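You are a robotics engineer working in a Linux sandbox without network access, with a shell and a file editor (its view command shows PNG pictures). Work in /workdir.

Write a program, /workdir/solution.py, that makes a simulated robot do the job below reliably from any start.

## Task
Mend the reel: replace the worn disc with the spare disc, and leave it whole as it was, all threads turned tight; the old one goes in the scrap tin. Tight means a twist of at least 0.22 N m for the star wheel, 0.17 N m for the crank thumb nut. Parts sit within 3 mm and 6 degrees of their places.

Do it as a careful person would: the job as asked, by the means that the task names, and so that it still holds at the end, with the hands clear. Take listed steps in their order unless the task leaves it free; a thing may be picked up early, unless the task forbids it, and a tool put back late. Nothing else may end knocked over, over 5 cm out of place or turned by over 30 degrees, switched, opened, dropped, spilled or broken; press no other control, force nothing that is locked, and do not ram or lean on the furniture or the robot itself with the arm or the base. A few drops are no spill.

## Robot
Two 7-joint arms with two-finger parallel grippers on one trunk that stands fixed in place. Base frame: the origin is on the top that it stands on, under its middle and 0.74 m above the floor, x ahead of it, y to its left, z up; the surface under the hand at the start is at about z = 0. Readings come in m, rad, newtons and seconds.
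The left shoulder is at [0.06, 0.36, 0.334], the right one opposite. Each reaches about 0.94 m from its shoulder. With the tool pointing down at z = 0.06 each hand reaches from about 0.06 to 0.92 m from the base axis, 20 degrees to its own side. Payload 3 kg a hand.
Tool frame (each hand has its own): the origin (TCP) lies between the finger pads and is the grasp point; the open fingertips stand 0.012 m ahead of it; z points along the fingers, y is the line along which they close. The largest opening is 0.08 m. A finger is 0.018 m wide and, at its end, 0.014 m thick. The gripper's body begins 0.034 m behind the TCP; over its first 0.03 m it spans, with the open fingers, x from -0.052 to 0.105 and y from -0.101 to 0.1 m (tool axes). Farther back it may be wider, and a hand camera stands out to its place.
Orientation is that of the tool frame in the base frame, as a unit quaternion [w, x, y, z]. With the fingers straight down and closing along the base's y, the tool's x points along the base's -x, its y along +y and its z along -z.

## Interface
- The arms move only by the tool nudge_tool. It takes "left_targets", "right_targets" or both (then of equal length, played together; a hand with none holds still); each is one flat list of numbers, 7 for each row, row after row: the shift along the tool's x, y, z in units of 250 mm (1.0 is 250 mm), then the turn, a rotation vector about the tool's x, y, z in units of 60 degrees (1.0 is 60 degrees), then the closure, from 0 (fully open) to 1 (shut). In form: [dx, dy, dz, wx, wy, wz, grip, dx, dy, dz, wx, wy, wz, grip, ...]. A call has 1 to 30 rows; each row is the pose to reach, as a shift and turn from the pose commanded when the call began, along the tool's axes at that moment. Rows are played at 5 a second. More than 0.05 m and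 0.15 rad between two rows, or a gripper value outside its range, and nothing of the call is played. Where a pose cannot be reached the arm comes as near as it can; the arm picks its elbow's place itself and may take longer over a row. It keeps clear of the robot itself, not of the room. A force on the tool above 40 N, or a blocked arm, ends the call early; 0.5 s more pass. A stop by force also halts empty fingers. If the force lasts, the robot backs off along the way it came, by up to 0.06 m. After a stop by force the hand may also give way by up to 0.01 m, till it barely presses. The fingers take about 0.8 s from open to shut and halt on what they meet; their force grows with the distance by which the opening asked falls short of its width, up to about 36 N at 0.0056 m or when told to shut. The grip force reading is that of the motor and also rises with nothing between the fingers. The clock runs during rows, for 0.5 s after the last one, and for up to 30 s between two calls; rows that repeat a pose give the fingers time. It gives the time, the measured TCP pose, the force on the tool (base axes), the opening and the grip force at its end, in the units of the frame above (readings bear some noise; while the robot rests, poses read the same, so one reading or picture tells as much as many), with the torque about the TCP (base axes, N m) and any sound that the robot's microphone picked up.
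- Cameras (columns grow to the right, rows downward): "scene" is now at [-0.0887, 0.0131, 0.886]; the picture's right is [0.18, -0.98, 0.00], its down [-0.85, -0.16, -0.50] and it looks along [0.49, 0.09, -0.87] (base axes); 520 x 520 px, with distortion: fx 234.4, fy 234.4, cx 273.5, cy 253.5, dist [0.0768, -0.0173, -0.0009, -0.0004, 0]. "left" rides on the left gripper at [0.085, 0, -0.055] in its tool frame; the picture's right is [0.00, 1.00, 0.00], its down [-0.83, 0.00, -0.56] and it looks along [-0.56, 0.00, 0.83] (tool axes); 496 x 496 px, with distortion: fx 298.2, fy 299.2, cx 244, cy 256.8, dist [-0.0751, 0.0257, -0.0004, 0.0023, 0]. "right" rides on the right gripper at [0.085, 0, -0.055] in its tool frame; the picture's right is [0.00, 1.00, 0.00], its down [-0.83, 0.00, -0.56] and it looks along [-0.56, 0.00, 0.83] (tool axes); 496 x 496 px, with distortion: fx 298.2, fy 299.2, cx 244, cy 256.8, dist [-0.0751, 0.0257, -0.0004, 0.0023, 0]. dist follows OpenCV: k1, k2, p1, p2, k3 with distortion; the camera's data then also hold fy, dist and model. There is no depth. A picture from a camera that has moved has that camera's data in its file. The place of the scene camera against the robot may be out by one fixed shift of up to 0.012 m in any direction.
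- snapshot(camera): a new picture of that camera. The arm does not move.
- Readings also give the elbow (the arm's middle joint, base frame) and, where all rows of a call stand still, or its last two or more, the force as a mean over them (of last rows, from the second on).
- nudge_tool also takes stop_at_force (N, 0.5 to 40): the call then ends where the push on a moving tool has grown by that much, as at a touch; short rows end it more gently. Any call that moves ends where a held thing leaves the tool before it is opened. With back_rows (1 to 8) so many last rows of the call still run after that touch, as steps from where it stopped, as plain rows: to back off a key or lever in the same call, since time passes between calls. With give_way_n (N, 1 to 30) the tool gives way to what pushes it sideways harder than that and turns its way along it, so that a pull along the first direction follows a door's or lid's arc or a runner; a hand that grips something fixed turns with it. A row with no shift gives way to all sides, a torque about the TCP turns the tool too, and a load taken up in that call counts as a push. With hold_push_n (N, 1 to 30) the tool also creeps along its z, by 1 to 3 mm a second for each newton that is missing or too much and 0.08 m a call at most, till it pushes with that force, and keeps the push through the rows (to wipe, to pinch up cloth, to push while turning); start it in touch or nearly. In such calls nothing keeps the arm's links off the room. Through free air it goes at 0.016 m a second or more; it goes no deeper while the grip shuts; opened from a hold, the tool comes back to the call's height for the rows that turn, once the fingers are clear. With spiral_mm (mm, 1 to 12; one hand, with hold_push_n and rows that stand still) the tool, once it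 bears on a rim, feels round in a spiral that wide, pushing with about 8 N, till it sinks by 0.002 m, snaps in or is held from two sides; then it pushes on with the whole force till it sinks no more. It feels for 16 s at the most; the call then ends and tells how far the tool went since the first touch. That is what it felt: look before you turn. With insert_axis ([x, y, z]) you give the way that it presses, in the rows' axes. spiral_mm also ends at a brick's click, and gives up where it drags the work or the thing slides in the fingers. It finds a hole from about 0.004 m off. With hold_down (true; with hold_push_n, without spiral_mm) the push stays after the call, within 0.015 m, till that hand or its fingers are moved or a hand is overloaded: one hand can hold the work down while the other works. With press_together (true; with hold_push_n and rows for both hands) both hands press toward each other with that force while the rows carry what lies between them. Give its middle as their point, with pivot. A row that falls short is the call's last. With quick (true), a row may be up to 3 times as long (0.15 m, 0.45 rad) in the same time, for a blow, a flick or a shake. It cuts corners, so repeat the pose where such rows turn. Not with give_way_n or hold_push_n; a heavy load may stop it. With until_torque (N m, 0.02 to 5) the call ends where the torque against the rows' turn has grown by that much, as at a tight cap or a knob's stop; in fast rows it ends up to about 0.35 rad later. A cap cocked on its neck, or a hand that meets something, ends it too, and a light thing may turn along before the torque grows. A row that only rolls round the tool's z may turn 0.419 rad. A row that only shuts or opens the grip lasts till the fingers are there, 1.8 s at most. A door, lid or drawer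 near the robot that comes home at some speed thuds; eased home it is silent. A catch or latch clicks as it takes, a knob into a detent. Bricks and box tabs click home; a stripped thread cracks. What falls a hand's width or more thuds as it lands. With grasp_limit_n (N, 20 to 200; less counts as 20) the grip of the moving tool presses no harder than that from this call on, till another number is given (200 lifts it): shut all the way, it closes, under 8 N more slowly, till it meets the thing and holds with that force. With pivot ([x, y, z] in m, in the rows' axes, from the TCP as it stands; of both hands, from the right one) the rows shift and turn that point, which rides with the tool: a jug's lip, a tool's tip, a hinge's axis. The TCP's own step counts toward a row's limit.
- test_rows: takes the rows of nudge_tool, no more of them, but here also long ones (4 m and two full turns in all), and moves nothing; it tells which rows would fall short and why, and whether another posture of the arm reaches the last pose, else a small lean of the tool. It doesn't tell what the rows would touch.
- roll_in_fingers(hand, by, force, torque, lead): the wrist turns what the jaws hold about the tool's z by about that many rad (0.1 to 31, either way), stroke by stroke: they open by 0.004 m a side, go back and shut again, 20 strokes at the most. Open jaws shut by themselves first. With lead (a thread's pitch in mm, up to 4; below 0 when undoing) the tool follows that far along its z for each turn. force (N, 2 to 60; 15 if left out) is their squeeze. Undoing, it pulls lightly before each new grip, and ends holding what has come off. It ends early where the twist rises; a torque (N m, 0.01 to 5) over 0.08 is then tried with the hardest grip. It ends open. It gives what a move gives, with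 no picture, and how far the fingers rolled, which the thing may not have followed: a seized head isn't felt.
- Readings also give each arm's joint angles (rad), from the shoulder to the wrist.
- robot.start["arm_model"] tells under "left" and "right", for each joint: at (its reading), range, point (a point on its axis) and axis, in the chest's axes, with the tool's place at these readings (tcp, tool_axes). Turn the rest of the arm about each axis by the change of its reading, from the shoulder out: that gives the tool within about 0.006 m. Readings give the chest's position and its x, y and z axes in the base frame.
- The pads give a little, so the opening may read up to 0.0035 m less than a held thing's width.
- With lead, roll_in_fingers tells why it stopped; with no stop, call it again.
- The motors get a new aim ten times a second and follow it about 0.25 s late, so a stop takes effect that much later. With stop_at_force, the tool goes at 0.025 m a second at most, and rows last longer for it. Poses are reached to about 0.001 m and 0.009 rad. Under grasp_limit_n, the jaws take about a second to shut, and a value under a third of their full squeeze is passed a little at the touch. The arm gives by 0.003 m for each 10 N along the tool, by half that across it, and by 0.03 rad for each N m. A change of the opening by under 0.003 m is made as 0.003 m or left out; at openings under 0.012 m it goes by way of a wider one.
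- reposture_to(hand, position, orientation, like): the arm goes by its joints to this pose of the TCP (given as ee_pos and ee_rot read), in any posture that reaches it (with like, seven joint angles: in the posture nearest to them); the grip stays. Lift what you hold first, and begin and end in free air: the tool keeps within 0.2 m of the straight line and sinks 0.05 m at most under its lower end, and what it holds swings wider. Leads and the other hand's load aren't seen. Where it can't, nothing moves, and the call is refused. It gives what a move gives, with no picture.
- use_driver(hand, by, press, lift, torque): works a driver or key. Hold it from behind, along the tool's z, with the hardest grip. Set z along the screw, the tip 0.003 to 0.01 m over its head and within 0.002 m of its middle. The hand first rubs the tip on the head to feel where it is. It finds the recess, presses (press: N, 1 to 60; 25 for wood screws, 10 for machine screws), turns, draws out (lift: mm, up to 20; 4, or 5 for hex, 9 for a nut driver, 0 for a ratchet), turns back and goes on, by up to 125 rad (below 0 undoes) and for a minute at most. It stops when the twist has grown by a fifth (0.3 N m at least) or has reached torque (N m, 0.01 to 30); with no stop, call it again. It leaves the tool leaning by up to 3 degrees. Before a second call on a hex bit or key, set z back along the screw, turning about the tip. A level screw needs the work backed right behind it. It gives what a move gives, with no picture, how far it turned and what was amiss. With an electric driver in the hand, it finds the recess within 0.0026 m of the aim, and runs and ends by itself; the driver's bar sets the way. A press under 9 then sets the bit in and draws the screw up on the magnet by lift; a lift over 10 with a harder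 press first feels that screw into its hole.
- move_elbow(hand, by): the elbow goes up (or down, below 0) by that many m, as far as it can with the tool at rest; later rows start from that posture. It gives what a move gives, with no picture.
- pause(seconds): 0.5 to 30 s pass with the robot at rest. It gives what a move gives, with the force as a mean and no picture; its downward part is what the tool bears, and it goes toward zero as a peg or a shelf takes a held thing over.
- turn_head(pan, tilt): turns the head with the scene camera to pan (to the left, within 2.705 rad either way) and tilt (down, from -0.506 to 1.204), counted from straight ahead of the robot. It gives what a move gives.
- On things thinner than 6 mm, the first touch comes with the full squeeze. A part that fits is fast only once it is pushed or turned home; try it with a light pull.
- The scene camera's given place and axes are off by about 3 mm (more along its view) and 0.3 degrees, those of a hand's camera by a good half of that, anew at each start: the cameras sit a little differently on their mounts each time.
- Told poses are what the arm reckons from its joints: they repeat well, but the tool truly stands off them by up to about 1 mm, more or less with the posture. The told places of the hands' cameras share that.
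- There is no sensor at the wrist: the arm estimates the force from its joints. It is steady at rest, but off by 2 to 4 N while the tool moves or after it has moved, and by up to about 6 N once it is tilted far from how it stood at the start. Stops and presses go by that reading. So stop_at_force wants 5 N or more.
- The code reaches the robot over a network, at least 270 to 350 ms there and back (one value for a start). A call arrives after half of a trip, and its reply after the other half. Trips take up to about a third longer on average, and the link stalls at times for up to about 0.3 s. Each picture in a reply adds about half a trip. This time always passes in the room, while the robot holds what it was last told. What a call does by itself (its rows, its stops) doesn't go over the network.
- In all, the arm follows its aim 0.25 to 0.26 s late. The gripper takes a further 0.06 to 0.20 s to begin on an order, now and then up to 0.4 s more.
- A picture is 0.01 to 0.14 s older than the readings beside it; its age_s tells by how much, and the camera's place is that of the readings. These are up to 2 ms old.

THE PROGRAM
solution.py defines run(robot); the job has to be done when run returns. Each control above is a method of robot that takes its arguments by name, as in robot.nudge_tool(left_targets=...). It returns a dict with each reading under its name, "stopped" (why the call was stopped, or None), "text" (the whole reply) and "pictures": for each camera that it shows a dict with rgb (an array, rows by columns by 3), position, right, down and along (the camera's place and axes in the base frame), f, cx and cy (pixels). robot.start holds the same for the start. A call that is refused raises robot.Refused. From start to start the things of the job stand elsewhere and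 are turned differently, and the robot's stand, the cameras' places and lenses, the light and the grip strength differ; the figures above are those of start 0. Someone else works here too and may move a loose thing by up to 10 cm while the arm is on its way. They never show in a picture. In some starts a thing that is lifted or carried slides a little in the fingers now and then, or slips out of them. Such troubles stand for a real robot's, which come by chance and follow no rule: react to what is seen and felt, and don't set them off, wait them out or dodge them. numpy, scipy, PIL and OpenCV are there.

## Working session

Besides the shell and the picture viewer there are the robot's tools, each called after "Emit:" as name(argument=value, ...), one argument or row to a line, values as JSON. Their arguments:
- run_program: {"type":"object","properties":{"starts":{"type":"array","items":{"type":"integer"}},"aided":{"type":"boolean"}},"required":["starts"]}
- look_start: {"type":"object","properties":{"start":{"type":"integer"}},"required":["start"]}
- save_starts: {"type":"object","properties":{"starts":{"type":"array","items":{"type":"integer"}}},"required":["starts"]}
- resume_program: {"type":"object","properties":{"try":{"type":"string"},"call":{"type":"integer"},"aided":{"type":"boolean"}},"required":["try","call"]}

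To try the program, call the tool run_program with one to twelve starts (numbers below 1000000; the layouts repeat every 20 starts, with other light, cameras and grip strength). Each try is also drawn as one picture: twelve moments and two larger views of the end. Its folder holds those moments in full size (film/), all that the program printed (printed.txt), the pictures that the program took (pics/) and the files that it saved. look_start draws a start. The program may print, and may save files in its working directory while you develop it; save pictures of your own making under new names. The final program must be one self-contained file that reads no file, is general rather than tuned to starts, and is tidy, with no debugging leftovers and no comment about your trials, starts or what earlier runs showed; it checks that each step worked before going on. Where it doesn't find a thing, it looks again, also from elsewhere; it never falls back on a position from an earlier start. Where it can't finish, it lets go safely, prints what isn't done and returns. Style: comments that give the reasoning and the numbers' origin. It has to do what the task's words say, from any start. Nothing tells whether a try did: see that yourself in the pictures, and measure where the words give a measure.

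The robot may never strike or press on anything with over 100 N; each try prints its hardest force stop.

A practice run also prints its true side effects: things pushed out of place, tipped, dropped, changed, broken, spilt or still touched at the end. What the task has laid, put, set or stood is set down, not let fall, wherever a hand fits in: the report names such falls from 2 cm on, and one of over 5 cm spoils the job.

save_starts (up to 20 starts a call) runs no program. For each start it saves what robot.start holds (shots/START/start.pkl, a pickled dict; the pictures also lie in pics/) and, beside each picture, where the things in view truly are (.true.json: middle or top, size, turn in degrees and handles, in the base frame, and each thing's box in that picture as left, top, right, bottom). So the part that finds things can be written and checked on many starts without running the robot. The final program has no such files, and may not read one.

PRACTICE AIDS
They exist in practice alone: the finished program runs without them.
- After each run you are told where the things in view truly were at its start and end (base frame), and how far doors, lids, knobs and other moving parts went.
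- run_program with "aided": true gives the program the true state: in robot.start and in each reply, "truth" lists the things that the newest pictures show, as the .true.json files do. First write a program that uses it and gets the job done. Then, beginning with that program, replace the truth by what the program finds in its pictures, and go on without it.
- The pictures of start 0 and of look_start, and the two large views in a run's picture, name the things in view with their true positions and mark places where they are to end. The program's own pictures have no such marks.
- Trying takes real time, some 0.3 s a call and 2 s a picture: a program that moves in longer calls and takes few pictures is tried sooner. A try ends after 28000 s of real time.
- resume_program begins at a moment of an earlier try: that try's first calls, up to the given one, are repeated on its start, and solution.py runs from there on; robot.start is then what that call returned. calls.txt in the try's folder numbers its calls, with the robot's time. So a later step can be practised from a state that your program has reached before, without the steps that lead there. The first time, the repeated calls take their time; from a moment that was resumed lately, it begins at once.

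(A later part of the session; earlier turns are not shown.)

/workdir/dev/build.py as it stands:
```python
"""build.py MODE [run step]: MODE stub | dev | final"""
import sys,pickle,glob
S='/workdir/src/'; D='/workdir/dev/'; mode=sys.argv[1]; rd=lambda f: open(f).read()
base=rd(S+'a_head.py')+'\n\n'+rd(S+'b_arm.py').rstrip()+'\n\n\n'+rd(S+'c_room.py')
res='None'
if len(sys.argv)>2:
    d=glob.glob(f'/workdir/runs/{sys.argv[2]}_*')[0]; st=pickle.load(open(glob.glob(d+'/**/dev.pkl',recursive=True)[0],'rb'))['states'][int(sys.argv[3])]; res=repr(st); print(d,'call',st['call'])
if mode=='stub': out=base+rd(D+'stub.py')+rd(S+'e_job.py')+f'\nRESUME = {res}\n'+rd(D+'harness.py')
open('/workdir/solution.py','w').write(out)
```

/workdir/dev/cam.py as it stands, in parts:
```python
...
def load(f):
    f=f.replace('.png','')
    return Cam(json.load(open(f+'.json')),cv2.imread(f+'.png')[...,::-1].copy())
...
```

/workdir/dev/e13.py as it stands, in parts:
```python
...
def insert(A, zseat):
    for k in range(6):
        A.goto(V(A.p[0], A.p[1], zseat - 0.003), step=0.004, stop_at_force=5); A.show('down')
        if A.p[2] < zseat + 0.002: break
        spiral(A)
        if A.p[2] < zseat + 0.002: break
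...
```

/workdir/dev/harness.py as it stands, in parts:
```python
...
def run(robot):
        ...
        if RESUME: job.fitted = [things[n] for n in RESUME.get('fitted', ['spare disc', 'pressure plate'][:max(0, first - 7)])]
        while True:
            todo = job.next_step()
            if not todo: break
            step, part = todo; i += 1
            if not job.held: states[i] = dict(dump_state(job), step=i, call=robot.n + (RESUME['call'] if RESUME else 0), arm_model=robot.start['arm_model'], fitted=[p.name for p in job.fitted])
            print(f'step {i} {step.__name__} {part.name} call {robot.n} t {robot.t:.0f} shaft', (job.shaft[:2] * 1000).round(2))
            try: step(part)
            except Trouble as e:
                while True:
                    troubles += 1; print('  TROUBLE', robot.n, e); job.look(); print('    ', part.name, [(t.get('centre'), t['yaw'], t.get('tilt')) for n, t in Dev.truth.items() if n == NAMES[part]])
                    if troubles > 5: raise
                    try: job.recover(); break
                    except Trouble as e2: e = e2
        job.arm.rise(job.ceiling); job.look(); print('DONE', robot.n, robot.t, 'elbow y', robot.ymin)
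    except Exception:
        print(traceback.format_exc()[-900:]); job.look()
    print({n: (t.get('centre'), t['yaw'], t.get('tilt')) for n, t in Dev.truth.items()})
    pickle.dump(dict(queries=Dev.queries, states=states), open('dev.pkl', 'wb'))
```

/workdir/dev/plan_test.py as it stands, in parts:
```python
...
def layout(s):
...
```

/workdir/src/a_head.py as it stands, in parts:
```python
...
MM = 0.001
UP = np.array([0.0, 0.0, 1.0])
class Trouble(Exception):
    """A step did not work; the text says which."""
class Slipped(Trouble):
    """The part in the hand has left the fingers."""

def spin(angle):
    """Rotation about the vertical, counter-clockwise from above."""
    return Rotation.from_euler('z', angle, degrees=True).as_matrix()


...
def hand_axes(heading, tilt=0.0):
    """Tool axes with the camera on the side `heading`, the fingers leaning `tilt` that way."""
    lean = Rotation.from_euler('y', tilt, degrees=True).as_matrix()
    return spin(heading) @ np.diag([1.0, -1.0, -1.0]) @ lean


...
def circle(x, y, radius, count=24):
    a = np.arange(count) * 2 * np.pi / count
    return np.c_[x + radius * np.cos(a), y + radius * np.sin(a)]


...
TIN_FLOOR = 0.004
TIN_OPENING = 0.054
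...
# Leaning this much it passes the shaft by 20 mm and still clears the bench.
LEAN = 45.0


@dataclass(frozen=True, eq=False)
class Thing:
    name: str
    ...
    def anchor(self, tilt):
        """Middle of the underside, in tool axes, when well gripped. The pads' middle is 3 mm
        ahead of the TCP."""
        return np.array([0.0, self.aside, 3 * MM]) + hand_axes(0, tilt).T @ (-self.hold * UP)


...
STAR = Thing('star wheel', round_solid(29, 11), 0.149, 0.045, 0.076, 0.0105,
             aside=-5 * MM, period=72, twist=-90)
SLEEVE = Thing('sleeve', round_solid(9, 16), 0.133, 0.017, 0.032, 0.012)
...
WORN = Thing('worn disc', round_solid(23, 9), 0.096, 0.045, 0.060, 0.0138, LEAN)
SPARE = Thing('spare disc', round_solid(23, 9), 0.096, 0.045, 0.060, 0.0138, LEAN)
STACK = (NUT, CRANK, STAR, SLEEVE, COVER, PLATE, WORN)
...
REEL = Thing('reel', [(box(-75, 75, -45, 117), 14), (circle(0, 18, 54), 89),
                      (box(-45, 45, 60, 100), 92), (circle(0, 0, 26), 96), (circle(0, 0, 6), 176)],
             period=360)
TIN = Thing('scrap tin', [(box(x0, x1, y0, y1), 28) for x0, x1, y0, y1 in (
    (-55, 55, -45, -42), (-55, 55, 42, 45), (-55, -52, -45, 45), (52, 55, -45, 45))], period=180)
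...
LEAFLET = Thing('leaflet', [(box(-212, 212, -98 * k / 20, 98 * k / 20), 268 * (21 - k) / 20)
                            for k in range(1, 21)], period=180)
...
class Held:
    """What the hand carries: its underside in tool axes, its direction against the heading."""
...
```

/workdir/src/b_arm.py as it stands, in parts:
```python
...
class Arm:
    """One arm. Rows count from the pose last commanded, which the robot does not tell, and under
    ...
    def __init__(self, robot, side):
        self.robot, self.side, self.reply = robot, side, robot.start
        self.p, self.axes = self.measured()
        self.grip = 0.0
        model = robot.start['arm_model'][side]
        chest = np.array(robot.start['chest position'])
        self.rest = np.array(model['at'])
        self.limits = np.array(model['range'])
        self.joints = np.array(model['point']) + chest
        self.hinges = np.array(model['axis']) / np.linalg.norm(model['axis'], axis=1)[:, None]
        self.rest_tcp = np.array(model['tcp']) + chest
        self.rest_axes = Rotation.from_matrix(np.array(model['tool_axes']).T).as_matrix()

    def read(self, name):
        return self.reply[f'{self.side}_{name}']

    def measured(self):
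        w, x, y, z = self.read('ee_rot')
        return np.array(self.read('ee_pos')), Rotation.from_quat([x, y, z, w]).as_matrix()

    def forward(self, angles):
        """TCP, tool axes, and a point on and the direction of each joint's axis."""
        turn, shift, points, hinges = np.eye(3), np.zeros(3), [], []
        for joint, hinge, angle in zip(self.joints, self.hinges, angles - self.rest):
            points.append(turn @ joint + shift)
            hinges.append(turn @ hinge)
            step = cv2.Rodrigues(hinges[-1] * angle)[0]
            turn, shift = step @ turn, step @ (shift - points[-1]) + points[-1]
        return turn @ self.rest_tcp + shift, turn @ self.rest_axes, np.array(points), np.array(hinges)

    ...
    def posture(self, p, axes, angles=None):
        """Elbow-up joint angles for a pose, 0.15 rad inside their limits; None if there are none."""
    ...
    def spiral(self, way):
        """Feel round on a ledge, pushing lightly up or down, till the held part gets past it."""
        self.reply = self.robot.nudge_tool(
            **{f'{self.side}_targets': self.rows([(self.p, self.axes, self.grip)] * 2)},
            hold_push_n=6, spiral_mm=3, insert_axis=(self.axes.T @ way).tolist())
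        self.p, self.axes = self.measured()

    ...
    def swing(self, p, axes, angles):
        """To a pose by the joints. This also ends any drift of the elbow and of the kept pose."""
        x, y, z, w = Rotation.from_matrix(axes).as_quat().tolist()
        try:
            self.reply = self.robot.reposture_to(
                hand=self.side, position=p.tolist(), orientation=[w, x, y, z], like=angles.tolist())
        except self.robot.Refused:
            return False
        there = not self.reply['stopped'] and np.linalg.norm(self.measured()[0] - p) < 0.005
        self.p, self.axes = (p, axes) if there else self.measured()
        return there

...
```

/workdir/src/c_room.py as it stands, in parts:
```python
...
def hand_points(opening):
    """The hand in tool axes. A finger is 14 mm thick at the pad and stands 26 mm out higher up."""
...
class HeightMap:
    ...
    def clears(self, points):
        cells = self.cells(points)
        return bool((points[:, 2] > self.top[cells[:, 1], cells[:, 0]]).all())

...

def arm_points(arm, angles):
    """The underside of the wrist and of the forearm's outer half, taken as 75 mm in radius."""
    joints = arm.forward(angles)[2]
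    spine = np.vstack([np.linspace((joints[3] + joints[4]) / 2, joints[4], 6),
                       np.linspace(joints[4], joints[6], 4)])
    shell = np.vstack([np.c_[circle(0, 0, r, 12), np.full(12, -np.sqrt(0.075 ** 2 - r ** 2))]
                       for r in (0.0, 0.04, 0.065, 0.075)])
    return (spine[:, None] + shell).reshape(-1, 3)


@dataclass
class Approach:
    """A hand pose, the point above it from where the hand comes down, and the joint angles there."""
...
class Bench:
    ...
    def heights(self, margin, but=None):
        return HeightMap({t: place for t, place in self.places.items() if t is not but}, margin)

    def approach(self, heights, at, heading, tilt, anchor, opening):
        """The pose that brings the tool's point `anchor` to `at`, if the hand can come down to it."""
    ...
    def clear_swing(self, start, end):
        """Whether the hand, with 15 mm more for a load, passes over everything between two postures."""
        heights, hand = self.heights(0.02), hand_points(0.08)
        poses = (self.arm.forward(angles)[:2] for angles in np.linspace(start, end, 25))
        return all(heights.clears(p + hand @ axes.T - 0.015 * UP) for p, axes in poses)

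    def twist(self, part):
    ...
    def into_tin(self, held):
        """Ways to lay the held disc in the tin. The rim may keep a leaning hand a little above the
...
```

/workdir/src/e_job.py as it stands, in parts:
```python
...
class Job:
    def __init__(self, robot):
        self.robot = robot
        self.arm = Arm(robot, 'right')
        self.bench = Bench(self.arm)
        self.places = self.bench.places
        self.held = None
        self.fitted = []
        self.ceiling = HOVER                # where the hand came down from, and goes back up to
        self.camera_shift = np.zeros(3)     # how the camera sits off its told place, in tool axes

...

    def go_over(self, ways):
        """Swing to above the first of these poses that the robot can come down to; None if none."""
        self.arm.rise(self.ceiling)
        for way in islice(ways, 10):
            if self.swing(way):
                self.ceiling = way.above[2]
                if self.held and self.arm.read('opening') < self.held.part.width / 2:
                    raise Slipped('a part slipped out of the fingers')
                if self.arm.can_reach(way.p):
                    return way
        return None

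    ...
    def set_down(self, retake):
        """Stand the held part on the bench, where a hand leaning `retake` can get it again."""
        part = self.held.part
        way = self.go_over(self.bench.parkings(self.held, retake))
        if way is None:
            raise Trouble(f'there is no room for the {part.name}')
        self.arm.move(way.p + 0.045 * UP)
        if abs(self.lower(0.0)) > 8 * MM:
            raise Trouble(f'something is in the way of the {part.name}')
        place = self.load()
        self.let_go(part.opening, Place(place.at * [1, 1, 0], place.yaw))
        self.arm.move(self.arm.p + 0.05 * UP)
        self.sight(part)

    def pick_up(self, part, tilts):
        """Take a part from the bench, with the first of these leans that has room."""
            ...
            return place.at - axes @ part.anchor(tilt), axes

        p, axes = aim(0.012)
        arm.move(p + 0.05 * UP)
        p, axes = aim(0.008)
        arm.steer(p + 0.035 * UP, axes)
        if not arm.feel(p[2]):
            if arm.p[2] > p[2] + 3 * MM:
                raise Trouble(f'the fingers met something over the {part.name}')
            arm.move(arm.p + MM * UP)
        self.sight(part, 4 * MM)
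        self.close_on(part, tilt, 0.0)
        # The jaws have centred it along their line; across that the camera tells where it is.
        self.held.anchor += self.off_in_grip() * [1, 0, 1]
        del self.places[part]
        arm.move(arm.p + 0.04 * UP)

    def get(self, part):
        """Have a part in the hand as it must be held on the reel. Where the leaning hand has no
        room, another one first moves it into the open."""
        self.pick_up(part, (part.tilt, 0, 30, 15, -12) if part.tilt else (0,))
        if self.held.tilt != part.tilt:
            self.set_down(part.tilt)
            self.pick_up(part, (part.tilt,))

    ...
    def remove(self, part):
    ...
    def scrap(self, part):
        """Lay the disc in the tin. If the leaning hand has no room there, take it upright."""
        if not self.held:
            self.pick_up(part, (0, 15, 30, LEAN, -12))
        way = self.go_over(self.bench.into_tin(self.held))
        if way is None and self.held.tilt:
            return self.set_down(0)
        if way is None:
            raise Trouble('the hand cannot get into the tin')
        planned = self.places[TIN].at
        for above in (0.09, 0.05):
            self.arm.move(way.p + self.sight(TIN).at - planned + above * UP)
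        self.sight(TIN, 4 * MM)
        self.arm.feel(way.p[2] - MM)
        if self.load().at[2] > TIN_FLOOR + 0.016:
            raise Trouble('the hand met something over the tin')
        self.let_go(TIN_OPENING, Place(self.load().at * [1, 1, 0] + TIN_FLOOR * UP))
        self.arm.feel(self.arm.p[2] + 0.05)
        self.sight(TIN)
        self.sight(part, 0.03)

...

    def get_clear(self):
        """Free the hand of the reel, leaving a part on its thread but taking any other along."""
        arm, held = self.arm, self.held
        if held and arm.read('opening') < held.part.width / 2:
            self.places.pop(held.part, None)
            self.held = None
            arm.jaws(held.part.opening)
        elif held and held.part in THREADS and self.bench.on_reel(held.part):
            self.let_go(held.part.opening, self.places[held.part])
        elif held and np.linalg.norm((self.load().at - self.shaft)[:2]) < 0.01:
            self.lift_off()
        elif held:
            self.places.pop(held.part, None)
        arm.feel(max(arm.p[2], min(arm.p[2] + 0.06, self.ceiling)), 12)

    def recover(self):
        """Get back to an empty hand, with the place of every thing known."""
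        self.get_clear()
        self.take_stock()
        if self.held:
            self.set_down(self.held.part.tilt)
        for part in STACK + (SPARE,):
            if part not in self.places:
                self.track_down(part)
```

View /workdir/runs/028_start9/film.png

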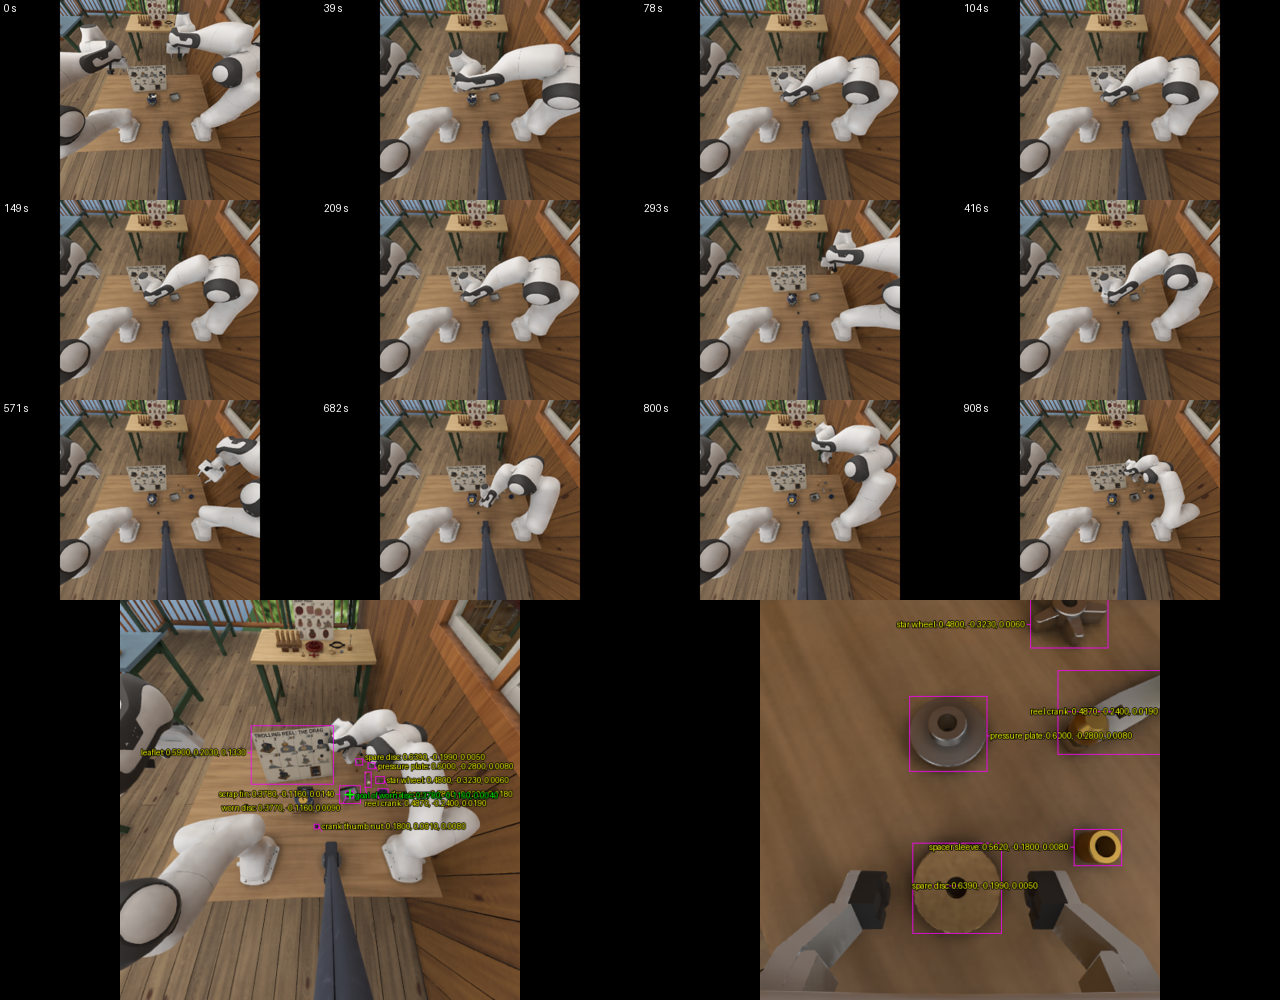

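```bash
cd /workdir; cat > dev/slides.py <<'E'
import sys,pickle,glob,numpy as np
for d in sys.argv[1:]:
    Q=pickle.load(open(d+'/dev.pkl','rb'))['queries']; print(d)
    for q in Q:
        if q['held'] and q['held'][0]==q['thing'] and q['true'] and q['guess']:
            p,axes,o=q['hand']; e=(q['true'][0]-q['guess'][0])*1000
            t=[v for n,v in q['truth'].items() if q['thing'].split()[-1] in n and ('disc' not in n or n==q['thing']) and not (q['thing']=='crank' and 'nut' in n)][0]
            print('  snap',q['snap'],q['thing'].ljust(15),'z %.0f'%(p[2]*1000),'world',e.round(1),'tool',(axes.T@e).round(1),'tilt',t.get('tilt'),'w %.1f'%(o*1000))
E
python3 dev/slides.py runs/028_start5 runs/028_start15 runs/028_start9 runs/028_start1; python3 -c "
import pickle;m=pickle.load(open('shots/0/start.pkl','rb'))['arm_model']['right'];print(m)"
```

```text
runs/028_start5
  snap 10 thumb nut       z 206 world [0.  0.1 0.6] tool [-0.  -0.  -0.6] tilt 0 w 23.8
  snap 13 crank           z 204 world [ 0.8  0.1 -0.2] tool [-0.1 -0.8  0.2] tilt 0 w 21.6
  snap 17 star wheel      z 204 world [-0.9 -0.2  0.3] tool [-0.9  0.2 -0.3] tilt 0 w 45.4
  snap 20 sleeve          z 206 world [ 0.1  0.2 -0.4] tool [-0.1 -0.2  0.4] tilt 0 w 16.6
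  snap 23 cover           z 220 world [ 0.8 -0.3 -0.8] tool [-0.1 -0.6  1. ] tilt 0 w 54.0
  snap 26 pressure plate  z 236 world [ 0.9 -0.2 -0.1] tool [ 0.3 -0.7  0.5] tilt 1 w 41.6
  snap 29 worn disc       z 252 world [ 1.3 -1.2 -6. ] tool [-3.1 -0.5  5.4] tilt 0 w 41.2
  snap 34 worn disc       z 17 world [0.1 0.1 0. ] tool [-0.1 -0.   0. ] tilt 0 w 44.8
  snap 43 spare disc      z 16 world [0.6 0.2 0. ] tool [ 0.1 -0.6  0.1] tilt 0 w 44.8
  snap 44 spare disc      z 206 world [ 0.6  0.4 -0.2] tool [-0.2 -0.8  0.1] tilt 0 w 44.8
  snap 49 pressure plate  z 16 world [ 0.9 -0.2  0. ] tool [-0.5  0.4 -0.5] tilt 0 w 41.6
  snap 50 pressure plate  z 206 world [ 0.7 -0.6  0.2] tool [ 0.8 -0.3  0.5] tilt 0 w 41.6
  snap 55 cover           z 17 world [-0.   0.3  0. ] tool [-0.2  0.1 -0.2] tilt 0 w 54.0
  snap 56 cover           z 207 world [ 1.7 -1.5  0.1] tool [ 1.6 -0.7  1.5] tilt 0 w 53.6
  snap 68 cover           z 17 world [-0.1  0.9  0. ] tool [0.3 0.9 0.3] tilt 0 w 53.6
  snap 69 cover           z 207 world [-0.1  0.4 -0.1] tool [-0.3 -0.1 -0.2] tilt 0 w 53.6
  snap 74 sleeve          z 15 world [0.8 0.1 1. ] tool [-0.5 -0.6 -1. ] tilt 0 w 16.2
  snap 75 sleeve          z 204 world [ 1.   0.3 -1.6] tool [1.1 0.2 1.6] tilt 0 w 16.0
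  snap 80 star wheel      z 14 world [-0.2  1.9  0. ] tool [0.5 1.8 0. ] tilt 0 w 45.6
  snap 81 star wheel      z 204 world [ 0.9 -0.8 -1.1] tool [0.4 1.2 1.1] tilt 0 w 45.6
  snap 86 crank           z 14 world [-0.2  0.2  0. ] tool [-0.3 -0.   0. ] tilt 0 w 21.6
  snap 87 crank           z 203 world [-0.1 -0.3  0.3] tool [ 0.3  0.1 -0.3] tilt 0 w 21.6
  snap 92 thumb nut       z 15 world [ 0.6 -0.2  0. ] tool [-0.1 -0.7  0. ] tilt 0 w 23.8
  snap 93 thumb nut       z 206 world [ 0.  -0.1  0.4] tool [ 0.1  0.  -0.4] tilt 0 w 23.8
runs/028_start15
  snap 10 thumb nut       z 206 world [ 0.1  0.3 -0.1] tool [ 0.2 -0.2  0.1] tilt 0 w 24.1
  snap 13 crank           z 204 world [ 0.4  0.1 -0.4] tool [ 0.4 -0.1  0.4] tilt 0 w 21.7
  snap 17 star wheel      z 205 world [ 0.  -1.1  0.2] tool [-0.3  1.1 -0.2] tilt 0 w 45.5
  snap 20 sleeve          z 205 world [-0.3  0.2 -0.1] tool [-0.3  0.2  0.1] tilt 0 w 16.5
  snap 23 cover           z 206 world [-0.3  0.2 -0.6] tool [-0.7  0.1  0.2] tilt 0 w 54.2
  snap 26 pressure plate  z 239 world [ 0.1 -0.2 -0.1] tool [0.1 0.1 0.3] tilt 1 w 44.7
  snap 29 worn disc       z 246 world [ 0.5 -0.6 -0.2] tool [0.4 0.1 0.7] tilt 0 w 44.7
  snap 38 spare disc      z 17 world [ 2.9 -1.8  0. ] tool [-2.9  0.1 -1.7] tilt 0 w 41.8
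  snap 43 spare disc      z 16 world [-1.9  0.2  0. ] tool [ 1.3 -0.4  1.3] tilt 0 w 41.8
  snap 44 spare disc      z 206 world [-0.3  0.5  0.6] tool [ 0.  -0.1 -0.8] tilt 1 w 41.8
  snap 49 pressure plate  z 16 world [-0.3  0.   0. ] tool [-0.  -0.3 -0. ] tilt 0 w 44.1
  snap 62 pressure plate  z 16 world [1.1 2.2 0. ] tool [ 1.7 -0.1  1.7] tilt 0 w 41.8
  snap 63 pressure plate  z 205 world [0.2 0.  0.6] tool [ 0.5 -0.2 -0.3] tilt 0 w 41.8
  snap 68 cover           z 17 world [-0.2 -0.1  0. ] tool [-0.  -0.2 -0. ] tilt 0 w 54.2
  snap 69 cover           z 207 world [-0.6 -0.2 -0. ] tool [-0.2  0.6 -0.2] tilt 0 w 54.2
  snap 74 sleeve          z 15 world [-0.1 -0.2  1. ] tool [ 0.2  0.1 -1. ] tilt 0 w 16.8
  snap 75 sleeve          z 205 world [-0.1 -0.8  1.3] tool [ 0.6 -0.5 -1.3] tilt 0 w 16.8
  snap 80 star wheel      z 14 world [0.3 0.4 0. ] tool [0.2 0.5 0. ] tilt 0 w 45.5
  snap 81 star wheel      z 204 world [-0.2 -1.2  0. ] tool [-0.4  1.1 -0. ] tilt 0 w 45.5
  snap 86 crank           z 14 world [-0.2 -0.2  0. ] tool [ 0.3  0.2 -0. ] tilt 0 w 21.7
  snap 87 crank           z 204 world [-0.7 -0.4 -0.3] tool [-0.7  0.4  0.3] tilt 0 w 21.7
  snap 92 thumb nut       z 15 world [-0.  -0.3  0. ] tool [ 0.2 -0.1 -0. ] tilt 0 w 24.1
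  snap 93 thumb nut       z 205 world [ 0.   0.1 -0. ] tool [ 0.1 -0.1  0. ] tilt 0 w 23.8
runs/028_start9
  snap 9 thumb nut       z 205 world [0.2 0.2 0. ] tool [-0.  -0.3  0. ] tilt 0 w 24.2
  snap 12 crank           z 204 world [ 0.2 -0.7 -0.1] tool [ 0.7 -0.2  0.1] tilt 0 w 21.8
  snap 16 star wheel      z 205 world [ 0.7 -2.  -0.4] tool [-1.7  1.2  0.4] tilt 0 w 45.3
  snap 19 sleeve          z 205 world [ 1.2  0.4 -0.8] tool [-1.1 -0.6  0.8] tilt 0 w 16.1
  snap 22 cover           z 220 world [ 0.1 -0.2 -0.1] tool [-0.2 -0.1 -0. ] tilt 1 w 53.7
  snap 25 pressure plate  z 239 world [0.2 0.6 0. ] tool [-0.1  0.6 -0.1] tilt 0 w 41.6
  snap 28 worn disc       z 247 world [-1.  -0.2 -0.4] tool [ 0.4 -0.5  0.9] tilt 0 w 41.6
  snap 37 spare disc      z 17 world [0.  0.3 0. ] tool [-0.3  0.2 -0. ] tilt 0 w 44.0
  snap 42 spare disc      z 16 world [ 0.1 -0.3  0. ] tool [-0.1 -0.2 -0.1] tilt 0 w 44.7
runs/028_start1
  snap 10 thumb nut       z 206 world [ 0.3 -0.3  0. ] tool [0.1 0.5 0. ] tilt 0 w 23.9
  snap 13 crank           z 204 world [ 1.  -0.   0.2] tool [ 1.   0.  -0.2] tilt 0 w 21.7
  snap 17 star wheel      z 204 world [-0.4 -1.1  0.8] tool [-0.8  1.  -0.8] tilt 0 w 45.2
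  snap 20 sleeve          z 238 world [ 0.5  0.2 -0.2] tool [-0.1 -0.5  0.2] tilt 0 w 16.3
  snap 23 cover           z 220 world [ 0.2 -0.3 -0.2] tool [0.2 0.1 0.4] tilt 0 w 54.2
  snap 26 pressure plate  z 239 world [ 0.7 -0.8 -0.3] tool [0.6 0.  1. ] tilt 0 w 44.9
  snap 29 worn disc       z 206 world [ 0.2 -0.2 -0.1] tool [ 0.1 -0.   0.3] tilt 0 w 44.9
  snap 34 worn disc       z 17 world [ 0.3 -0.   0. ] tool [-0.1 -0.3 -0. ] tilt 0 w 41.5
  snap 43 spare disc      z 16 world [-0.1  0.3  0. ] tool [-0.2 -0.2 -0.2] tilt 0 w 44.7
  snap 44 spare disc      z 206 world [-0.4 -0.2 -0.1] tool [-0.2  0.4 -0. ] tilt 0 w 44.7
  snap 49 pressure plate  z 16 world [-0.2 -0.3  0. ] tool [0.2 0.3 0.2] tilt 0 w 43.9
  snap 50 pressure plate  z 206 world [-0.1 -0.  -0.1] tool [-0.1  0.1  0. ] tilt 0 w 43.9
  snap 55 cover           z 17 world [0.1 0.2 0. ] tool [-0.   0.2 -0. ] tilt 0 w 54.3
  snap 56 cover           z 207 world [-0.1  0.2  0.1] tool [-0.1 -0.1 -0.2] tilt 0 w 54.3
  snap 61 sleeve          z 15 world [ 0.2 -0.3  0. ] tool [ 0.3 -0.2  0. ] tilt 0 w 16.3
  snap 62 sleeve          z 205 world [-0.   0.6  0.3] tool [-0.4  0.5 -0.3] tilt 0 w 16.3
  snap 67 star wheel      z 14 world [ 1.1 -0.1  0. ] tool [-0.6  0.9  0. ] tilt 0 w 45.4
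  snap 68 star wheel      z 204 world [-0.  -0.2 -0. ] tool [-0.1  0.2  0. ] tilt 0 w 45.4
  snap 73 crank           z 14 world [0.4 0.3 0. ] tool [-0.3 -0.4  0. ] tilt 0 w 21.6
  snap 74 crank           z 203 world [-0.5 -0.   0.2] tool [-0.5  0.  -0.2] tilt 0 w 21.6
  snap 79 thumb nut       z 15 world [-0.2 -0.1  0. ] tool [0.1 0.2 0. ] tilt 0 w 23.9
  snap 80 thumb nut       z 206 world [-0.2  0.4 -0.3] tool [ 0.1 -0.4  0.3] tilt 0 w 23.9
{'at': [0.32463, -0.12095, 0.09111, 1.95302, 0.01187, 1.30812, 0.41347], 'range': [[-2.86234, 2.86234], [-1.72788, 1.72788], [-2.86234, 2.86234], [0.10472, 3.03687], [-2.86234, 2.86234], [-0.57596, 3.12414], [-3.64774, 2.07694]], 'point': [[0.06, -0.36, 0.0], [0.06, -0.36, 0.0], [0.0239, -0.3722, 0.3137], [0.0988, -0.339, 0.3236], [0.4578, -0.1811, 0.304], [0.4578, -0.1811, 0.304], [0.5385, -0.1458, 0.1971]], 'axis': [[0.0, 0.0, 1.0], [-0.3189, 0.9478, 0.0], [-0.1144, -0.0385, 0.9927], [-0.4031, 0.9151, -0.011], [0.8851, 0.3869, -0.2587], [-0.4004, 0.9164, 0.0005], [0.0008, 0.0009, -1.0]], 'slides': [False, False, False, False, False, False, False], 'tcp': [0.5386, -0.1457, 0.0971], 'tool_axes': [[-1.0, 0.0015, -0.0008], [0.0015, 1.0, 0.0009], [0.0008, 0.0009, -1.0]]}
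```

```bash
cd /workdir; f() { sed 's/l changed by as much as was asked.*/STOP/' $1 | cut -c1-170 | sed -n "$2"; }; f runs/028_start15/trace.txt '368,378p'; echo; f runs/028_start1/trace.txt '296,312p'; for s in 1 5 9 15; do grep close_on runs/028_start$s/trace.txt | head -3 | grep -o "ff [0-9.]*" | head -1; done
```

```text
368 fit/get/pick_up/sight/look snapshot 48
369 t782 get/pick_up/close_on/jaws p 539.6 -361.0 16.5 h 69.9 F -0.9 1.1 1.4 Tz 0.06 w 44.1 ff 33.8  
370 fit/get/pick_up/off_in_grip/look snapshot 49
371 t784 fit/get/pick_up/move p 539.7 -361.1 55.9 h 69.9 F -2.4 1.4 1.1 Tz -0.01 w 44.1 ff 34.3  
372 t786 go_to_reel/go_over/rise/move p 538.5 -361.0 221.8 h 69.6 F -2.9 0.2 2.2 Tz 0.09 w 2.9 ff 0.1 q -0.18 -0.02 -0.02 2.48 1.08 0.90 0.93 stopped in row 5 (right hand
373 _run_module_as_main/_run_code/<module>/look snapshot 50
374 t788 recover/get_clear/jaws p 538.4 -361.1 221.4 h 69.7 F -2.9 0.6 2.7 Tz 0.06 w 59.7 ff 0.1  
375 t792 recover/get_clear/feel p 538.8 -361.4 282.2 h 69.7 F -1.2 -0.6 1.6 Tz 0.22 w 59.7 ff 0.0  
376 t794 look_down/go_over/rise/move p 538.3 -361.1 340.9 h 69.6 F -2.7 0.3 -0.4 Tz -0.23 w 59.7 ff 0.0 q -0.21 -0.24 -0.03 2.41 0.90 1.07 1.19  
377 t797 take_stock/look_down/go_over/swing/swing p 601.2 -64.5 340.1 h -89.9 F -1.2 -1.6 -1.0 Tz 0.24 w 59.7 ff 0.1 q 0.63 0.44 0.03 1.45 -0.47 1.64 -0.85  
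378 recover/take_stock/look_down/go_over/can_reach test_rows every row is in reach

296 t630 remove/lift_off/feel p 547.3 3.7 206.1 h -45.2 F -2.3 2.9 -1.1 Tz 0.08 w 44.9 ff 37.6  
297 <module>/remove/off_in_grip/look snapshot 29
298 t632 scrap/go_over/rise/move p 547.6 3.8 340.2 h -45.2 F -0.3 1.7 -1.4 Tz -0.03 w 44.9 ff 38.1 q 0.82 0.21 0.03 1.86 -0.84 1.27 -1.15  
REFUSED reposture_to it found no way there; nothing moved
REFUSED reposture_to it found no way there; nothing moved
REFUSED reposture_to it found no way there; nothing moved
REFUSED reposture_to it found no way there; nothing moved
REFUSED reposture_to it found no way there; nothing moved
REFUSED reposture_to it found no way there; nothing moved
REFUSED reposture_to it found no way there; nothing moved
REFUSED reposture_to it found no way there; nothing moved
299 t639 scrap/set_down/go_over/swing/swing p 561.5 -341.8 340.3 h 140.1 F -0.8 0.9 0.6 Tz -0.13 w 44.9 ff 38.0 q -0.11 0.27 -0.03 1.71 0.41 1.85 0.53  
300 scrap/set_down/go_over/can_reach test_rows every row is in reach
301 t642 scrap/set_down/move p 561.6 -340.9 60.8 h 140.1 F -1.7 0.2 0.8 Tz -0.2 w 44.9 ff 37.8  
302 t645 scrap/set_down/lower/feel p 561.9 -341.2 16.0 h 140.2 F -1.0 0.6 1.9 Tz 0.08 w 44.9 ff 37.7 STOP
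303 t646 scrap/set_down/let_go/jaws p 561.7 -341.1 15.9 h 140.2 F -1.5 0.7 1.4 Tz 0.08 w 59.8 ff 0.0  
304 t648 scrap/set_down/move p 561.1 -341.7 66.0 h 140.1 F -0.7 -1.0 1.1 Tz -0.04 w 59.8 ff 0.0  
ff 38.0
ff 35.5
ff 40.8
ff 34.1
```

```bash
cd /workdir; cat dev/plan_test.py; cat > dev/t_arm.py <<'E'
import pickle,numpy as np
exec(open('src/a_head.py').read()+'\n'+open('src/b_arm.py').read()+'\n'+open('src/c_room.py').read())
class R: start=pickle.load(open('shots/9/start.pkl','rb'))
arm=Arm(R,'right')
def tent(P,at,yaw):
    q=(P-at)@spin(yaw); x=np.maximum(np.abs(q[:,0])-0.21,0)
    n=np.array([0.265,0.0965])/np.hypot(0.265,0.0965)
    yz=np.c_[np.abs(q[:,1]),q[:,2]-0.265]; d=np.maximum(yz@n,0); t=yz@np.array([-n[1],n[0]]); d=np.where(t>0,np.linalg.norm(yz,axis=1),d)
    return np.hypot(x,d)
for z,at,yaw in ((0.0709,(0.572,0.197,0),-86),(0.041,(0.59,0.203,0),-82)):
    p=np.array([0.639,-0.197,z]); q=arm.posture(p,hand_axes(241,45)); tcp,ax,J,H=arm.forward(q)
    W=J[4]; f=H[4]; n=H[5]
    C=np.array([W,W+0.075*n,W-0.075*n,W-0.06*f+0.07*n,W-0.12*f+0.06*n,W-0.18*f+0.04*n,W-0.24*f,J[6]])
    print(q.round(2),W.round(3),n.round(2),(tent(C,np.array(at),yaw)*1000).round())
E
python3 dev/t_arm.py; grep -n "^37[89]\|^38[01]\|^45[3-6]" runs/028_start9/trace.txt | cut -c1-160
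```

```text
import sys,json,pickle,time
src=''.join(open('/workdir/src/'+f).read() for f in ('a_head.py','b_arm.py','c_room.py'))
exec(src)
class R: pass
LEAF={11:([0.62,0.1,0],-90)}
def layout(s):
    T={}
    for c in ['scene','left','right']:
        for t in json.load(open(f'/workdir/shots/{s}/pics/000_{c}.true.json'))['things']: T[t['name']]=t
    r=R(); r.start=pickle.load(open(f'/workdir/shots/{s}/start.pkl','rb'))
    arm=Arm(r,'right'); b=Bench(arm)
    P=lambda n: Place(np.r_[T[n].get('centre',T[n].get('top'))[:2],0.0],T[n]['yaw'])
    b.places[REEL]=P('crank thumb nut'); b.places[TIN]=P('troll scrap'); b.places[SPARE]=P('spare disc')
    b.places[LEAFLET]=P('leaflet') if 'leaflet' in T else Place(np.array(LEAF[s][0]),LEAF[s][1])
    for p in STACK: b.places[p]=Place(b.places[REEL].at+p.seat*UP,b.places[REEL].yaw)
    return b
def desc(w,arm):
    if w is None: return 'NONE'
    low=arm.posture(w.p,w.axes); m=min(np.min(low-arm.limits[:,0]),np.min(arm.limits[:,1]-low),np.min(w.angles-arm.limits[:,0]),np.min(arm.limits[:,1]-w.angles))
    return 'p %s h %.0f hover %.2f margin %.2f'%(w.p.round(3),heading_of(w.axes),w.above[2],m)
if __name__=='__main__':
  ims=[]
  for s in map(int,sys.argv[1:]):
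    b=layout(s); arm=b.arm; print('==',s); t0=time.time(); ways=[]
    for p in STACK:
        reel=b.places[REEL]
        hs=range(0,360,15) if p is not CRANK else [reel.yaw-b.twist(p)]
        w=next(iter(b.at_reel(p,p.anchor(p.tilt),hs)),None)
        if p in (CRANK,WORN): print(' reel',p.name,desc(w,arm))
        del b.places[p]; held=Held(p,p.anchor(p.tilt),b.twist(p),p.tilt)
        if p is WORN:
            w=next(b.into_tin(held),None); print(' tin',desc(w,arm)); 
            if w is None:
                w=next(b.into_tin(Held(p,p.anchor(0),0,0)),None); print('   tin upright',desc(w,arm))
                print('   via',desc(next(b.parkings(held,0),None),arm))
        else:
            w=next(b.parkings(held,p.tilt),None); print(' park',p.name,desc(w,arm))
            if w: b.places[p]=Place(w.p+w.axes@held.anchor,heading_of(w.axes)+held.twist); b.places[p].at[2]=0
        ways.append(w)
    w=next(b.grips(SPARE,LEAN),None); print(' spare',desc(w,arm))
    if w is None:
        for tilt in (0,30,15,-12):
            w=next(b.grips(SPARE,tilt),None); print('   spare',tilt,desc(w,arm))
            if w: break
        del b.places[SPARE]
        print('   via',desc(next(b.parkings(Held(SPARE,SPARE.anchor(tilt),0,tilt),LEAN),None),arm))
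    ways.append(w)
    print(' look',desc(b.overlooks(b.places[REEL].at,0.48)[0],arm),'| t %.1f'%(time.time()-t0))
    h=b.heights(0).top; im=cv2.applyColorMap(np.clip(h*1500+40,0,255).astype(np.uint8),cv2.COLORMAP_VIRIDIS); im[h<0]=255
    for w in ways[-2:]:
        if w:
            c=b.heights(0).cells(w.p+hand_points(0.06)@w.axes.T); im[c[:,1],c[:,0]]=(0,0,255)
    im=im[170:670,130:680].transpose(1,0,2)[::-1,::-1].copy(); cv2.putText(im,str(s),(5,25),0,1,(0,0,0),2); ims.append(im)
  sys.path.insert(0,'/workdir/dev'); from mont import mont; mont(ims,'/workdir/pics/m.png',5,0.7)
[ 0.42  0.91 -0.    1.38 -0.44  1.53 -0.47] [ 0.648 -0.098  0.273] [-0.62  0.71 -0.32] [105.  34. 179.  64. 119. 182. 252. 132.]
[ 0.42  0.97 -0.    1.35 -0.44  1.5  -0.46] [ 0.649 -0.099  0.243] [-0.63  0.71 -0.31] [ 97.  38. 165.  79. 131. 188. 254. 136.]
378:378 t772 fit/get/pick_up/move p 638.7 -196.8 70.9 h 240.8 F -0.3 -0.8 0.0 Tz 0.15 w 60.1 ff 0.1 stopped in row 8 (right hand): the arm was blocked; the comm
379:379 _run_module_as_main/_run_code/<module>/look snapshot 55
380:380 t777 recover/get_clear/feel p 639.0 -196.9 130.8 h 240.7 F -2.0 0.4 0.7 Tz 0.1 w 60.1 ff 0.1  
381:381 t779 look_down/go_over/rise/move p 638.7 -196.7 340.6 h 240.7 F -0.8 0.8 0.9 Tz 0.08 w 60.1 ff 0.1 q 0.44 0.62 0.00 1.19 -0.47 1.99 -0.67  
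453:453 t861 fit/get/pick_up/feel p 640.1 -196.9 41.2 h 241.1 F -0.9 1.6 1.8 Tz 0.2 w 60.1 ff 0.0 stopped in row 4 (right hand): the arm was blocked; the comman
454:454 _run_module_as_main/_run_code/<module>/look snapshot 79
455:455 t866 recover/get_clear/feel p 640.5 -196.9 102.5 h 241.1 F -1.1 1.0 0.9 Tz 0.18 w 60.1 ff 0.0  
456:456 t868 look_down/go_over/rise/move p 639.7 -197.3 341.2 h 241.1 F -2.5 1.7 -0.2 Tz 0.3 w 60.1 ff 0.0 q 0.44 0.61 0.00 1.20 -0.47 1.97 -0.67  
```

```bash
cd /workdir; python3 - <<'E'
s=open('src/c_room.py').read()
a=s.index("def arm_points"); b=s.index("@dataclass\nclass Approach")
s=s[:a]+'''def arm_points(arm, angles):
    """The underside of the wrist and the forearm, as balls of 65 mm radius. The forearm reaches
    the wrist from one side, 70 mm along the sixth joint's axis."""
    _, _, joints, hinges = arm.forward(angles)
    forearm = joints[4] + np.array([(0, 0.07), (-0.06, 0.06), (-0.12, 0.05), (-0.18, 0.03)]) @ hinges[4:6]
    balls = np.vstack([forearm, np.linspace(joints[4], joints[6], 4)])
    shell = np.vstack([np.c_[circle(0, 0, r, 12), np.full(12, -np.sqrt(0.065 ** 2 - r ** 2))]
                       for r in (0.0, 0.035, 0.055, 0.065)])
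    return (balls[:, None] + shell).reshape(-1, 3)


'''+s[b:]
s=s.replace('''        poses = (self.arm.forward(angles)[:2] for angles in np.linspace(start, end, 25))
        return all(heights.clears(p + hand @ axes.T - 0.015 * UP) for p, axes in poses)
''','''        for angles in np.linspace(start, end, 25):
            p, axes = self.arm.forward(angles)[:2]
            if not heights.clears(np.vstack([p + hand @ axes.T - 0.015 * UP, arm_points(self.arm, angles)])):
                return False
        return True
''')
open('src/c_room.py','w').write(s)

s=open('src/a_head.py').read()
s=s.replace('''def spin(angle):''','''class Blocked(Trouble):
    """The hand or the arm has met something."""


def spin(angle):''')
open('src/a_head.py','w').write(s)

s=open('src/b_arm.py').read()
s=s.replace('''    def forward(self, angles):''','''    def catch_up(self):
        """After a stop, the robot goes on from the measured pose."""
        self.p, self.axes = self.measured()
        if 'left the tool' in (self.reply['stopped'] or ''):
            raise Slipped('a part slipped out of the fingers')

    def forward(self, angles):''')
s=s.replace('''                    self.p, self.axes = self.measured()
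                    raise Trouble('the arm fell short of a pose')''','''                    self.catch_up()
                    raise Blocked('the arm fell short of a pose')''')
s=s.replace('''            else:
                self.p, self.axes = self.measured()
            if 'left the tool' in stop:
                raise Slipped('a part slipped out of the fingers')
            if not options or 'limit' in stop:
                raise Trouble(f'the arm was {stop}')''','''            else:
                self.catch_up()
            if not options or 'limit' in stop or 'blocked' in stop:
                raise Blocked(f'the arm was {stop}')''')
s=s.replace('''insert_axis=(self.axes.T @ way).tolist())
        self.p, self.axes = self.measured()''','''insert_axis=(self.axes.T @ way).tolist())
        self.catch_up()''')
s=s.replace('''        there = not self.reply['stopped'] and np.linalg.norm(self.measured()[0] - p) < 0.005
        self.p, self.axes = (p, axes) if there else self.measured()
        return there''','''        if self.reply['stopped'] or np.linalg.norm(self.measured()[0] - p) > 0.005:
            self.catch_up()
            return False
        self.p, self.axes = p, axes
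        return True''')
open('src/b_arm.py','w').write(s)

s=open('src/e_job.py').read()
s=s.replace('''        self.fitted = []
''','''        self.fitted = []
        self.way, self.blocked = None, []   # the latest approach, and those that met something
''')
s=s.replace('''    def go_over(self, ways):''','''    def untroubled_first(self, ways):
        troubled = []
        for way in ways:
            if any(np.linalg.norm(way.p - bad.p) < 0.02 and way.axes[:, 1] @ bad.axes[:, 1] > 0.8
                   for bad in self.blocked):
                troubled.append(way)
            else:
                yield way
        yield from troubled

    def go_over(self, ways):''')
s=s.replace('''        for way in islice(ways, 10):
            if self.swing(way):
                self.ceiling = way.above[2]
                if self.held and self.arm.read('opening') < self.held.part.width / 2:
                    raise Slipped('a part slipped out of the fingers')
''','''        for way in islice(self.untroubled_first(ways), 10):
            if self.swing(way):
                self.way, self.ceiling = way, way.above[2]
''')
s=s.replace("raise Trouble(f'the fingers met something","raise Blocked(f'the fingers met something").replace("raise Trouble('the hand met something","raise Blocked('the hand met something").replace("raise Trouble(f'something is in the way","raise Blocked(f'something is in the way")
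s=s.replace('''    def get_clear(self):''','''    def get_clear(self, slipped):''').replace("if held and arm.read('opening') < held.part.width / 2:","if held and (slipped or arm.read('opening') < held.part.width / 2):")
s=s.replace('''    def recover(self):
        """Get back to an empty hand, with the place of every thing known."""
        self.get_clear()''','''    def recover(self, trouble):
        """Get back to an empty hand, with the place of every thing known."""
        if isinstance(trouble, Blocked) and self.way:
            self.blocked.append(self.way)
        self.get_clear(isinstance(trouble, Slipped))''')
open('src/e_job.py','w').write(s)
s=open('dev/harness.py').read()
s=s.replace("job.recover()","job.recover(e)").replace("except Trouble as e:\n                while True:","except Trouble as e1:\n                e = e1\n                while True:")
open('dev/harness.py','w').write(s)
s=open('src/a_head.py').read()
s=s.replace("aside=-5 * MM","aside=-4.4 * MM")
open('src/a_head.py','w').write(s)
E
cat > dev/keep.sh <<'E'
#!/bin/bash
# copy the pictures of runs into data/
for d in /workdir/runs/$1_*; do n=$(basename $d); mkdir -p /workdir/data/$n; cp -r $d/pics $d/dev.pkl $d/trace.txt $d/printed.txt /workdir/data/$n/ 2>/dev/null; done; du -sh /workdir/data
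E
chmod +x dev/keep.sh; (timeout 550 python3 dev/plan_test.py 0 1 2 3 4 5 6 7 8 9 > /tmp/p1.txt 2>&1 &  timeout 550 python3 dev/plan_test.py 10 11 12 13 14 15 16 17 18 19 > /tmp/p2.txt 2>&1; wait); cat /tmp/p1.txt /tmp/p2.txt | grep -E "==|NONE|via|upright|   spare|look|Error" | cut -c1-110
```

```text
== 0
 look p [0.332 0.134 0.387] h -60 hover 0.39 margin 1.43 | t 7.8
== 1
 look p [0.53  0.036 0.387] h -60 hover 0.39 margin 1.44 | t 3.9
== 2
 look p [0.53  0.036 0.387] h -60 hover 0.39 margin 1.44 | t 6.9
== 3
 look p [0.332 0.134 0.387] h -60 hover 0.39 margin 1.43 | t 8.3
== 4
 look p [0.53  0.036 0.387] h -60 hover 0.39 margin 1.44 | t 5.1
== 5
 tin NONE
   tin upright p [ 0.424 -0.036  0.021] h -47 hover 0.34 margin 0.64
   via p [ 0.621 -0.322  0.016] h 120 hover 0.34 margin 0.90
 look p [0.332 0.134 0.387] h -60 hover 0.39 margin 1.43 | t 7.9
== 6
 look p [0.53  0.036 0.387] h -60 hover 0.39 margin 1.44 | t 4.1
== 7
 look p [0.332 0.134 0.387] h -60 hover 0.39 margin 1.43 | t 5.2
== 8
 look p [0.342 0.15  0.387] h 180 hover 0.39 margin 1.21 | t 21.3
== 9
 spare NONE
   spare 0 p [0.332 0.005 0.017] h 239 hover 0.34 margin 0.54
   via p [ 0.58  -0.32   0.017] h 160 hover 0.34 margin 0.76
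 look p [0.342 0.15  0.387] h 180 hover 0.39 margin 1.21 | t 17.1
== 10
 look p [0.332 0.134 0.387] h -60 hover 0.39 margin 1.43 | t 7.7
== 11
 look p [0.332 0.134 0.387] h -60 hover 0.39 margin 1.43 | t 12.7
== 12
 look p [0.392 0.2   0.387] h 180 hover 0.39 margin 1.00 | t 7.7
== 13
 look p [0.332 0.134 0.387] h -60 hover 0.39 margin 1.43 | t 6.7
== 14
 look p [0.53  0.036 0.387] h -60 hover 0.39 margin 1.44 | t 3.7
== 15
 spare NONE
   spare 0 NONE
   spare 30 p [0.668 0.028 0.016] h 147 hover 0.34 margin 0.53
   via p [ 0.361 -0.219  0.016] h 200 hover 0.34 margin 0.50
 look p [0.53  0.036 0.387] h -60 hover 0.39 margin 1.44 | t 4.9
== 16
 look p [0.342 0.15  0.387] h 180 hover 0.39 margin 1.21 | t 14.3
== 17
 look p [0.53  0.036 0.387] h -60 hover 0.39 margin 1.44 | t 3.8
== 18
 tin NONE
   tin upright NONE
   via p [ 0.58  -0.322  0.016] h 100 hover 0.34 margin 1.00
 look p [0.302 0.09  0.387] h 270 hover 0.39 margin 1.27 | t 17.3
== 19
 spare NONE
   spare 0 p [ 0.425 -0.081  0.017] h -12 hover 0.34 margin 0.55
   via p [ 0.6   -0.34   0.017] h -60 hover 0.34 margin 0.83
 look p [0.332 0.134 0.387] h -60 hover 0.39 margin 1.43 | t 8.3
```

```bash
cd /workdir; cat > dev/t18.py <<'E'
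import sys; sys.path.insert(0,'dev')
from plan_test import *
b=layout(18); arm=b.arm
for t in (REEL,TIN,SPARE,LEAFLET): print(t.name,b.places[t])
for p in STACK: del b.places[p]
heights=b.heights(4*MM); tin=b.places[TIN]
for tilt in (0,15,30,45,-12):
  out=''
  for h in tin.yaw+np.arange(0,360,10):
    axes=hand_axes(h,tilt); p=tin.at+[0,0,TIN_FLOOR+8*MM]-axes@WORN.anchor(tilt)
    if not heights.clears(p+hand_points(TIN_OPENING)@axes.T): out+='h'; continue
    low=arm.posture(p,axes)
    if low is None: out+='k'; continue
    if not heights.clears(arm_points(arm,low)): out+='a'; continue
    out+='.' if b.approach(heights,tin.at+[0,0,TIN_FLOOR+8*MM],h,tilt,WORN.anchor(tilt),TIN_OPENING) else 'u'
  print(tilt,out)
E
python3 dev/t18.py
```

```text
reel Place(at=array([0.302, 0.05 , 0.   ]), yaw=-90.0)
scrap tin Place(at=array([0.172, 0.004, 0.   ]), yaw=115.0)
spare disc Place(at=array([ 0.313, -0.058,  0.   ]), yaw=117.0)
leaflet Place(at=array([0.577, 0.157, 0.   ]), yaw=-106.0)
0 hhhhhhhhhhaaaahhhhhhhhhahhhhhhaahhhh
15 hhhhhaaaaaaaahhhhhhhhhh....h.ahhhhhh
30 hhhhhhhhhhhahhhhhhhhhhhhhhhhhhhhhhhh
45 hhhhhhhhhhhhhhhhhhhhhhhhhhhhhhhhhhhh
-12 hhhhhhhhhh.ahhhhhhhhhhhhhhhhhhaahhhh
```

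```bash
cd /workdir; python3 - <<'E'
s=open('src/e_job.py').read()
a=s.index('        """Lay the disc in the tin. If'); b=s.index("        planned = self.places[TIN].at")
s=s[:a]+'''        """Lay the disc in the tin. If the hand has no room there, take the disc with another lean."""
        if not self.held:
            self.pick_up(part, (tilt for tilt in self.tin_leans
                                if any(self.bench.into_tin(Held(part, part.anchor(tilt), 0, tilt)))))
        way = self.go_over(self.bench.into_tin(self.held))
        if way is None:
            self.tin_leans.remove(self.held.tilt)
            return self.set_down(0)
'''+s[b:]
s=s.replace('''        self.fitted = []
''','''        self.fitted = []
        self.tin_leans = [*OTHER_LEANS, LEAN]
''')
s=s.replace("self.pick_up(part, (part.tilt, 0, 30, 15, -12) if part.tilt else (0,))","self.pick_up(part, (part.tilt, *OTHER_LEANS) if part.tilt else (0,))")
open('src/e_job.py','w').write(s)
s=open('src/a_head.py').read()
s=s.replace("LEAN = 45.0\n","LEAN = 45.0\nOTHER_LEANS = (0, 15, 30, -12)      # for tight places on the bench\n")
open('src/a_head.py','w').write(s)
E
python3 dev/build.py stub
```

```text
(no output)
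```

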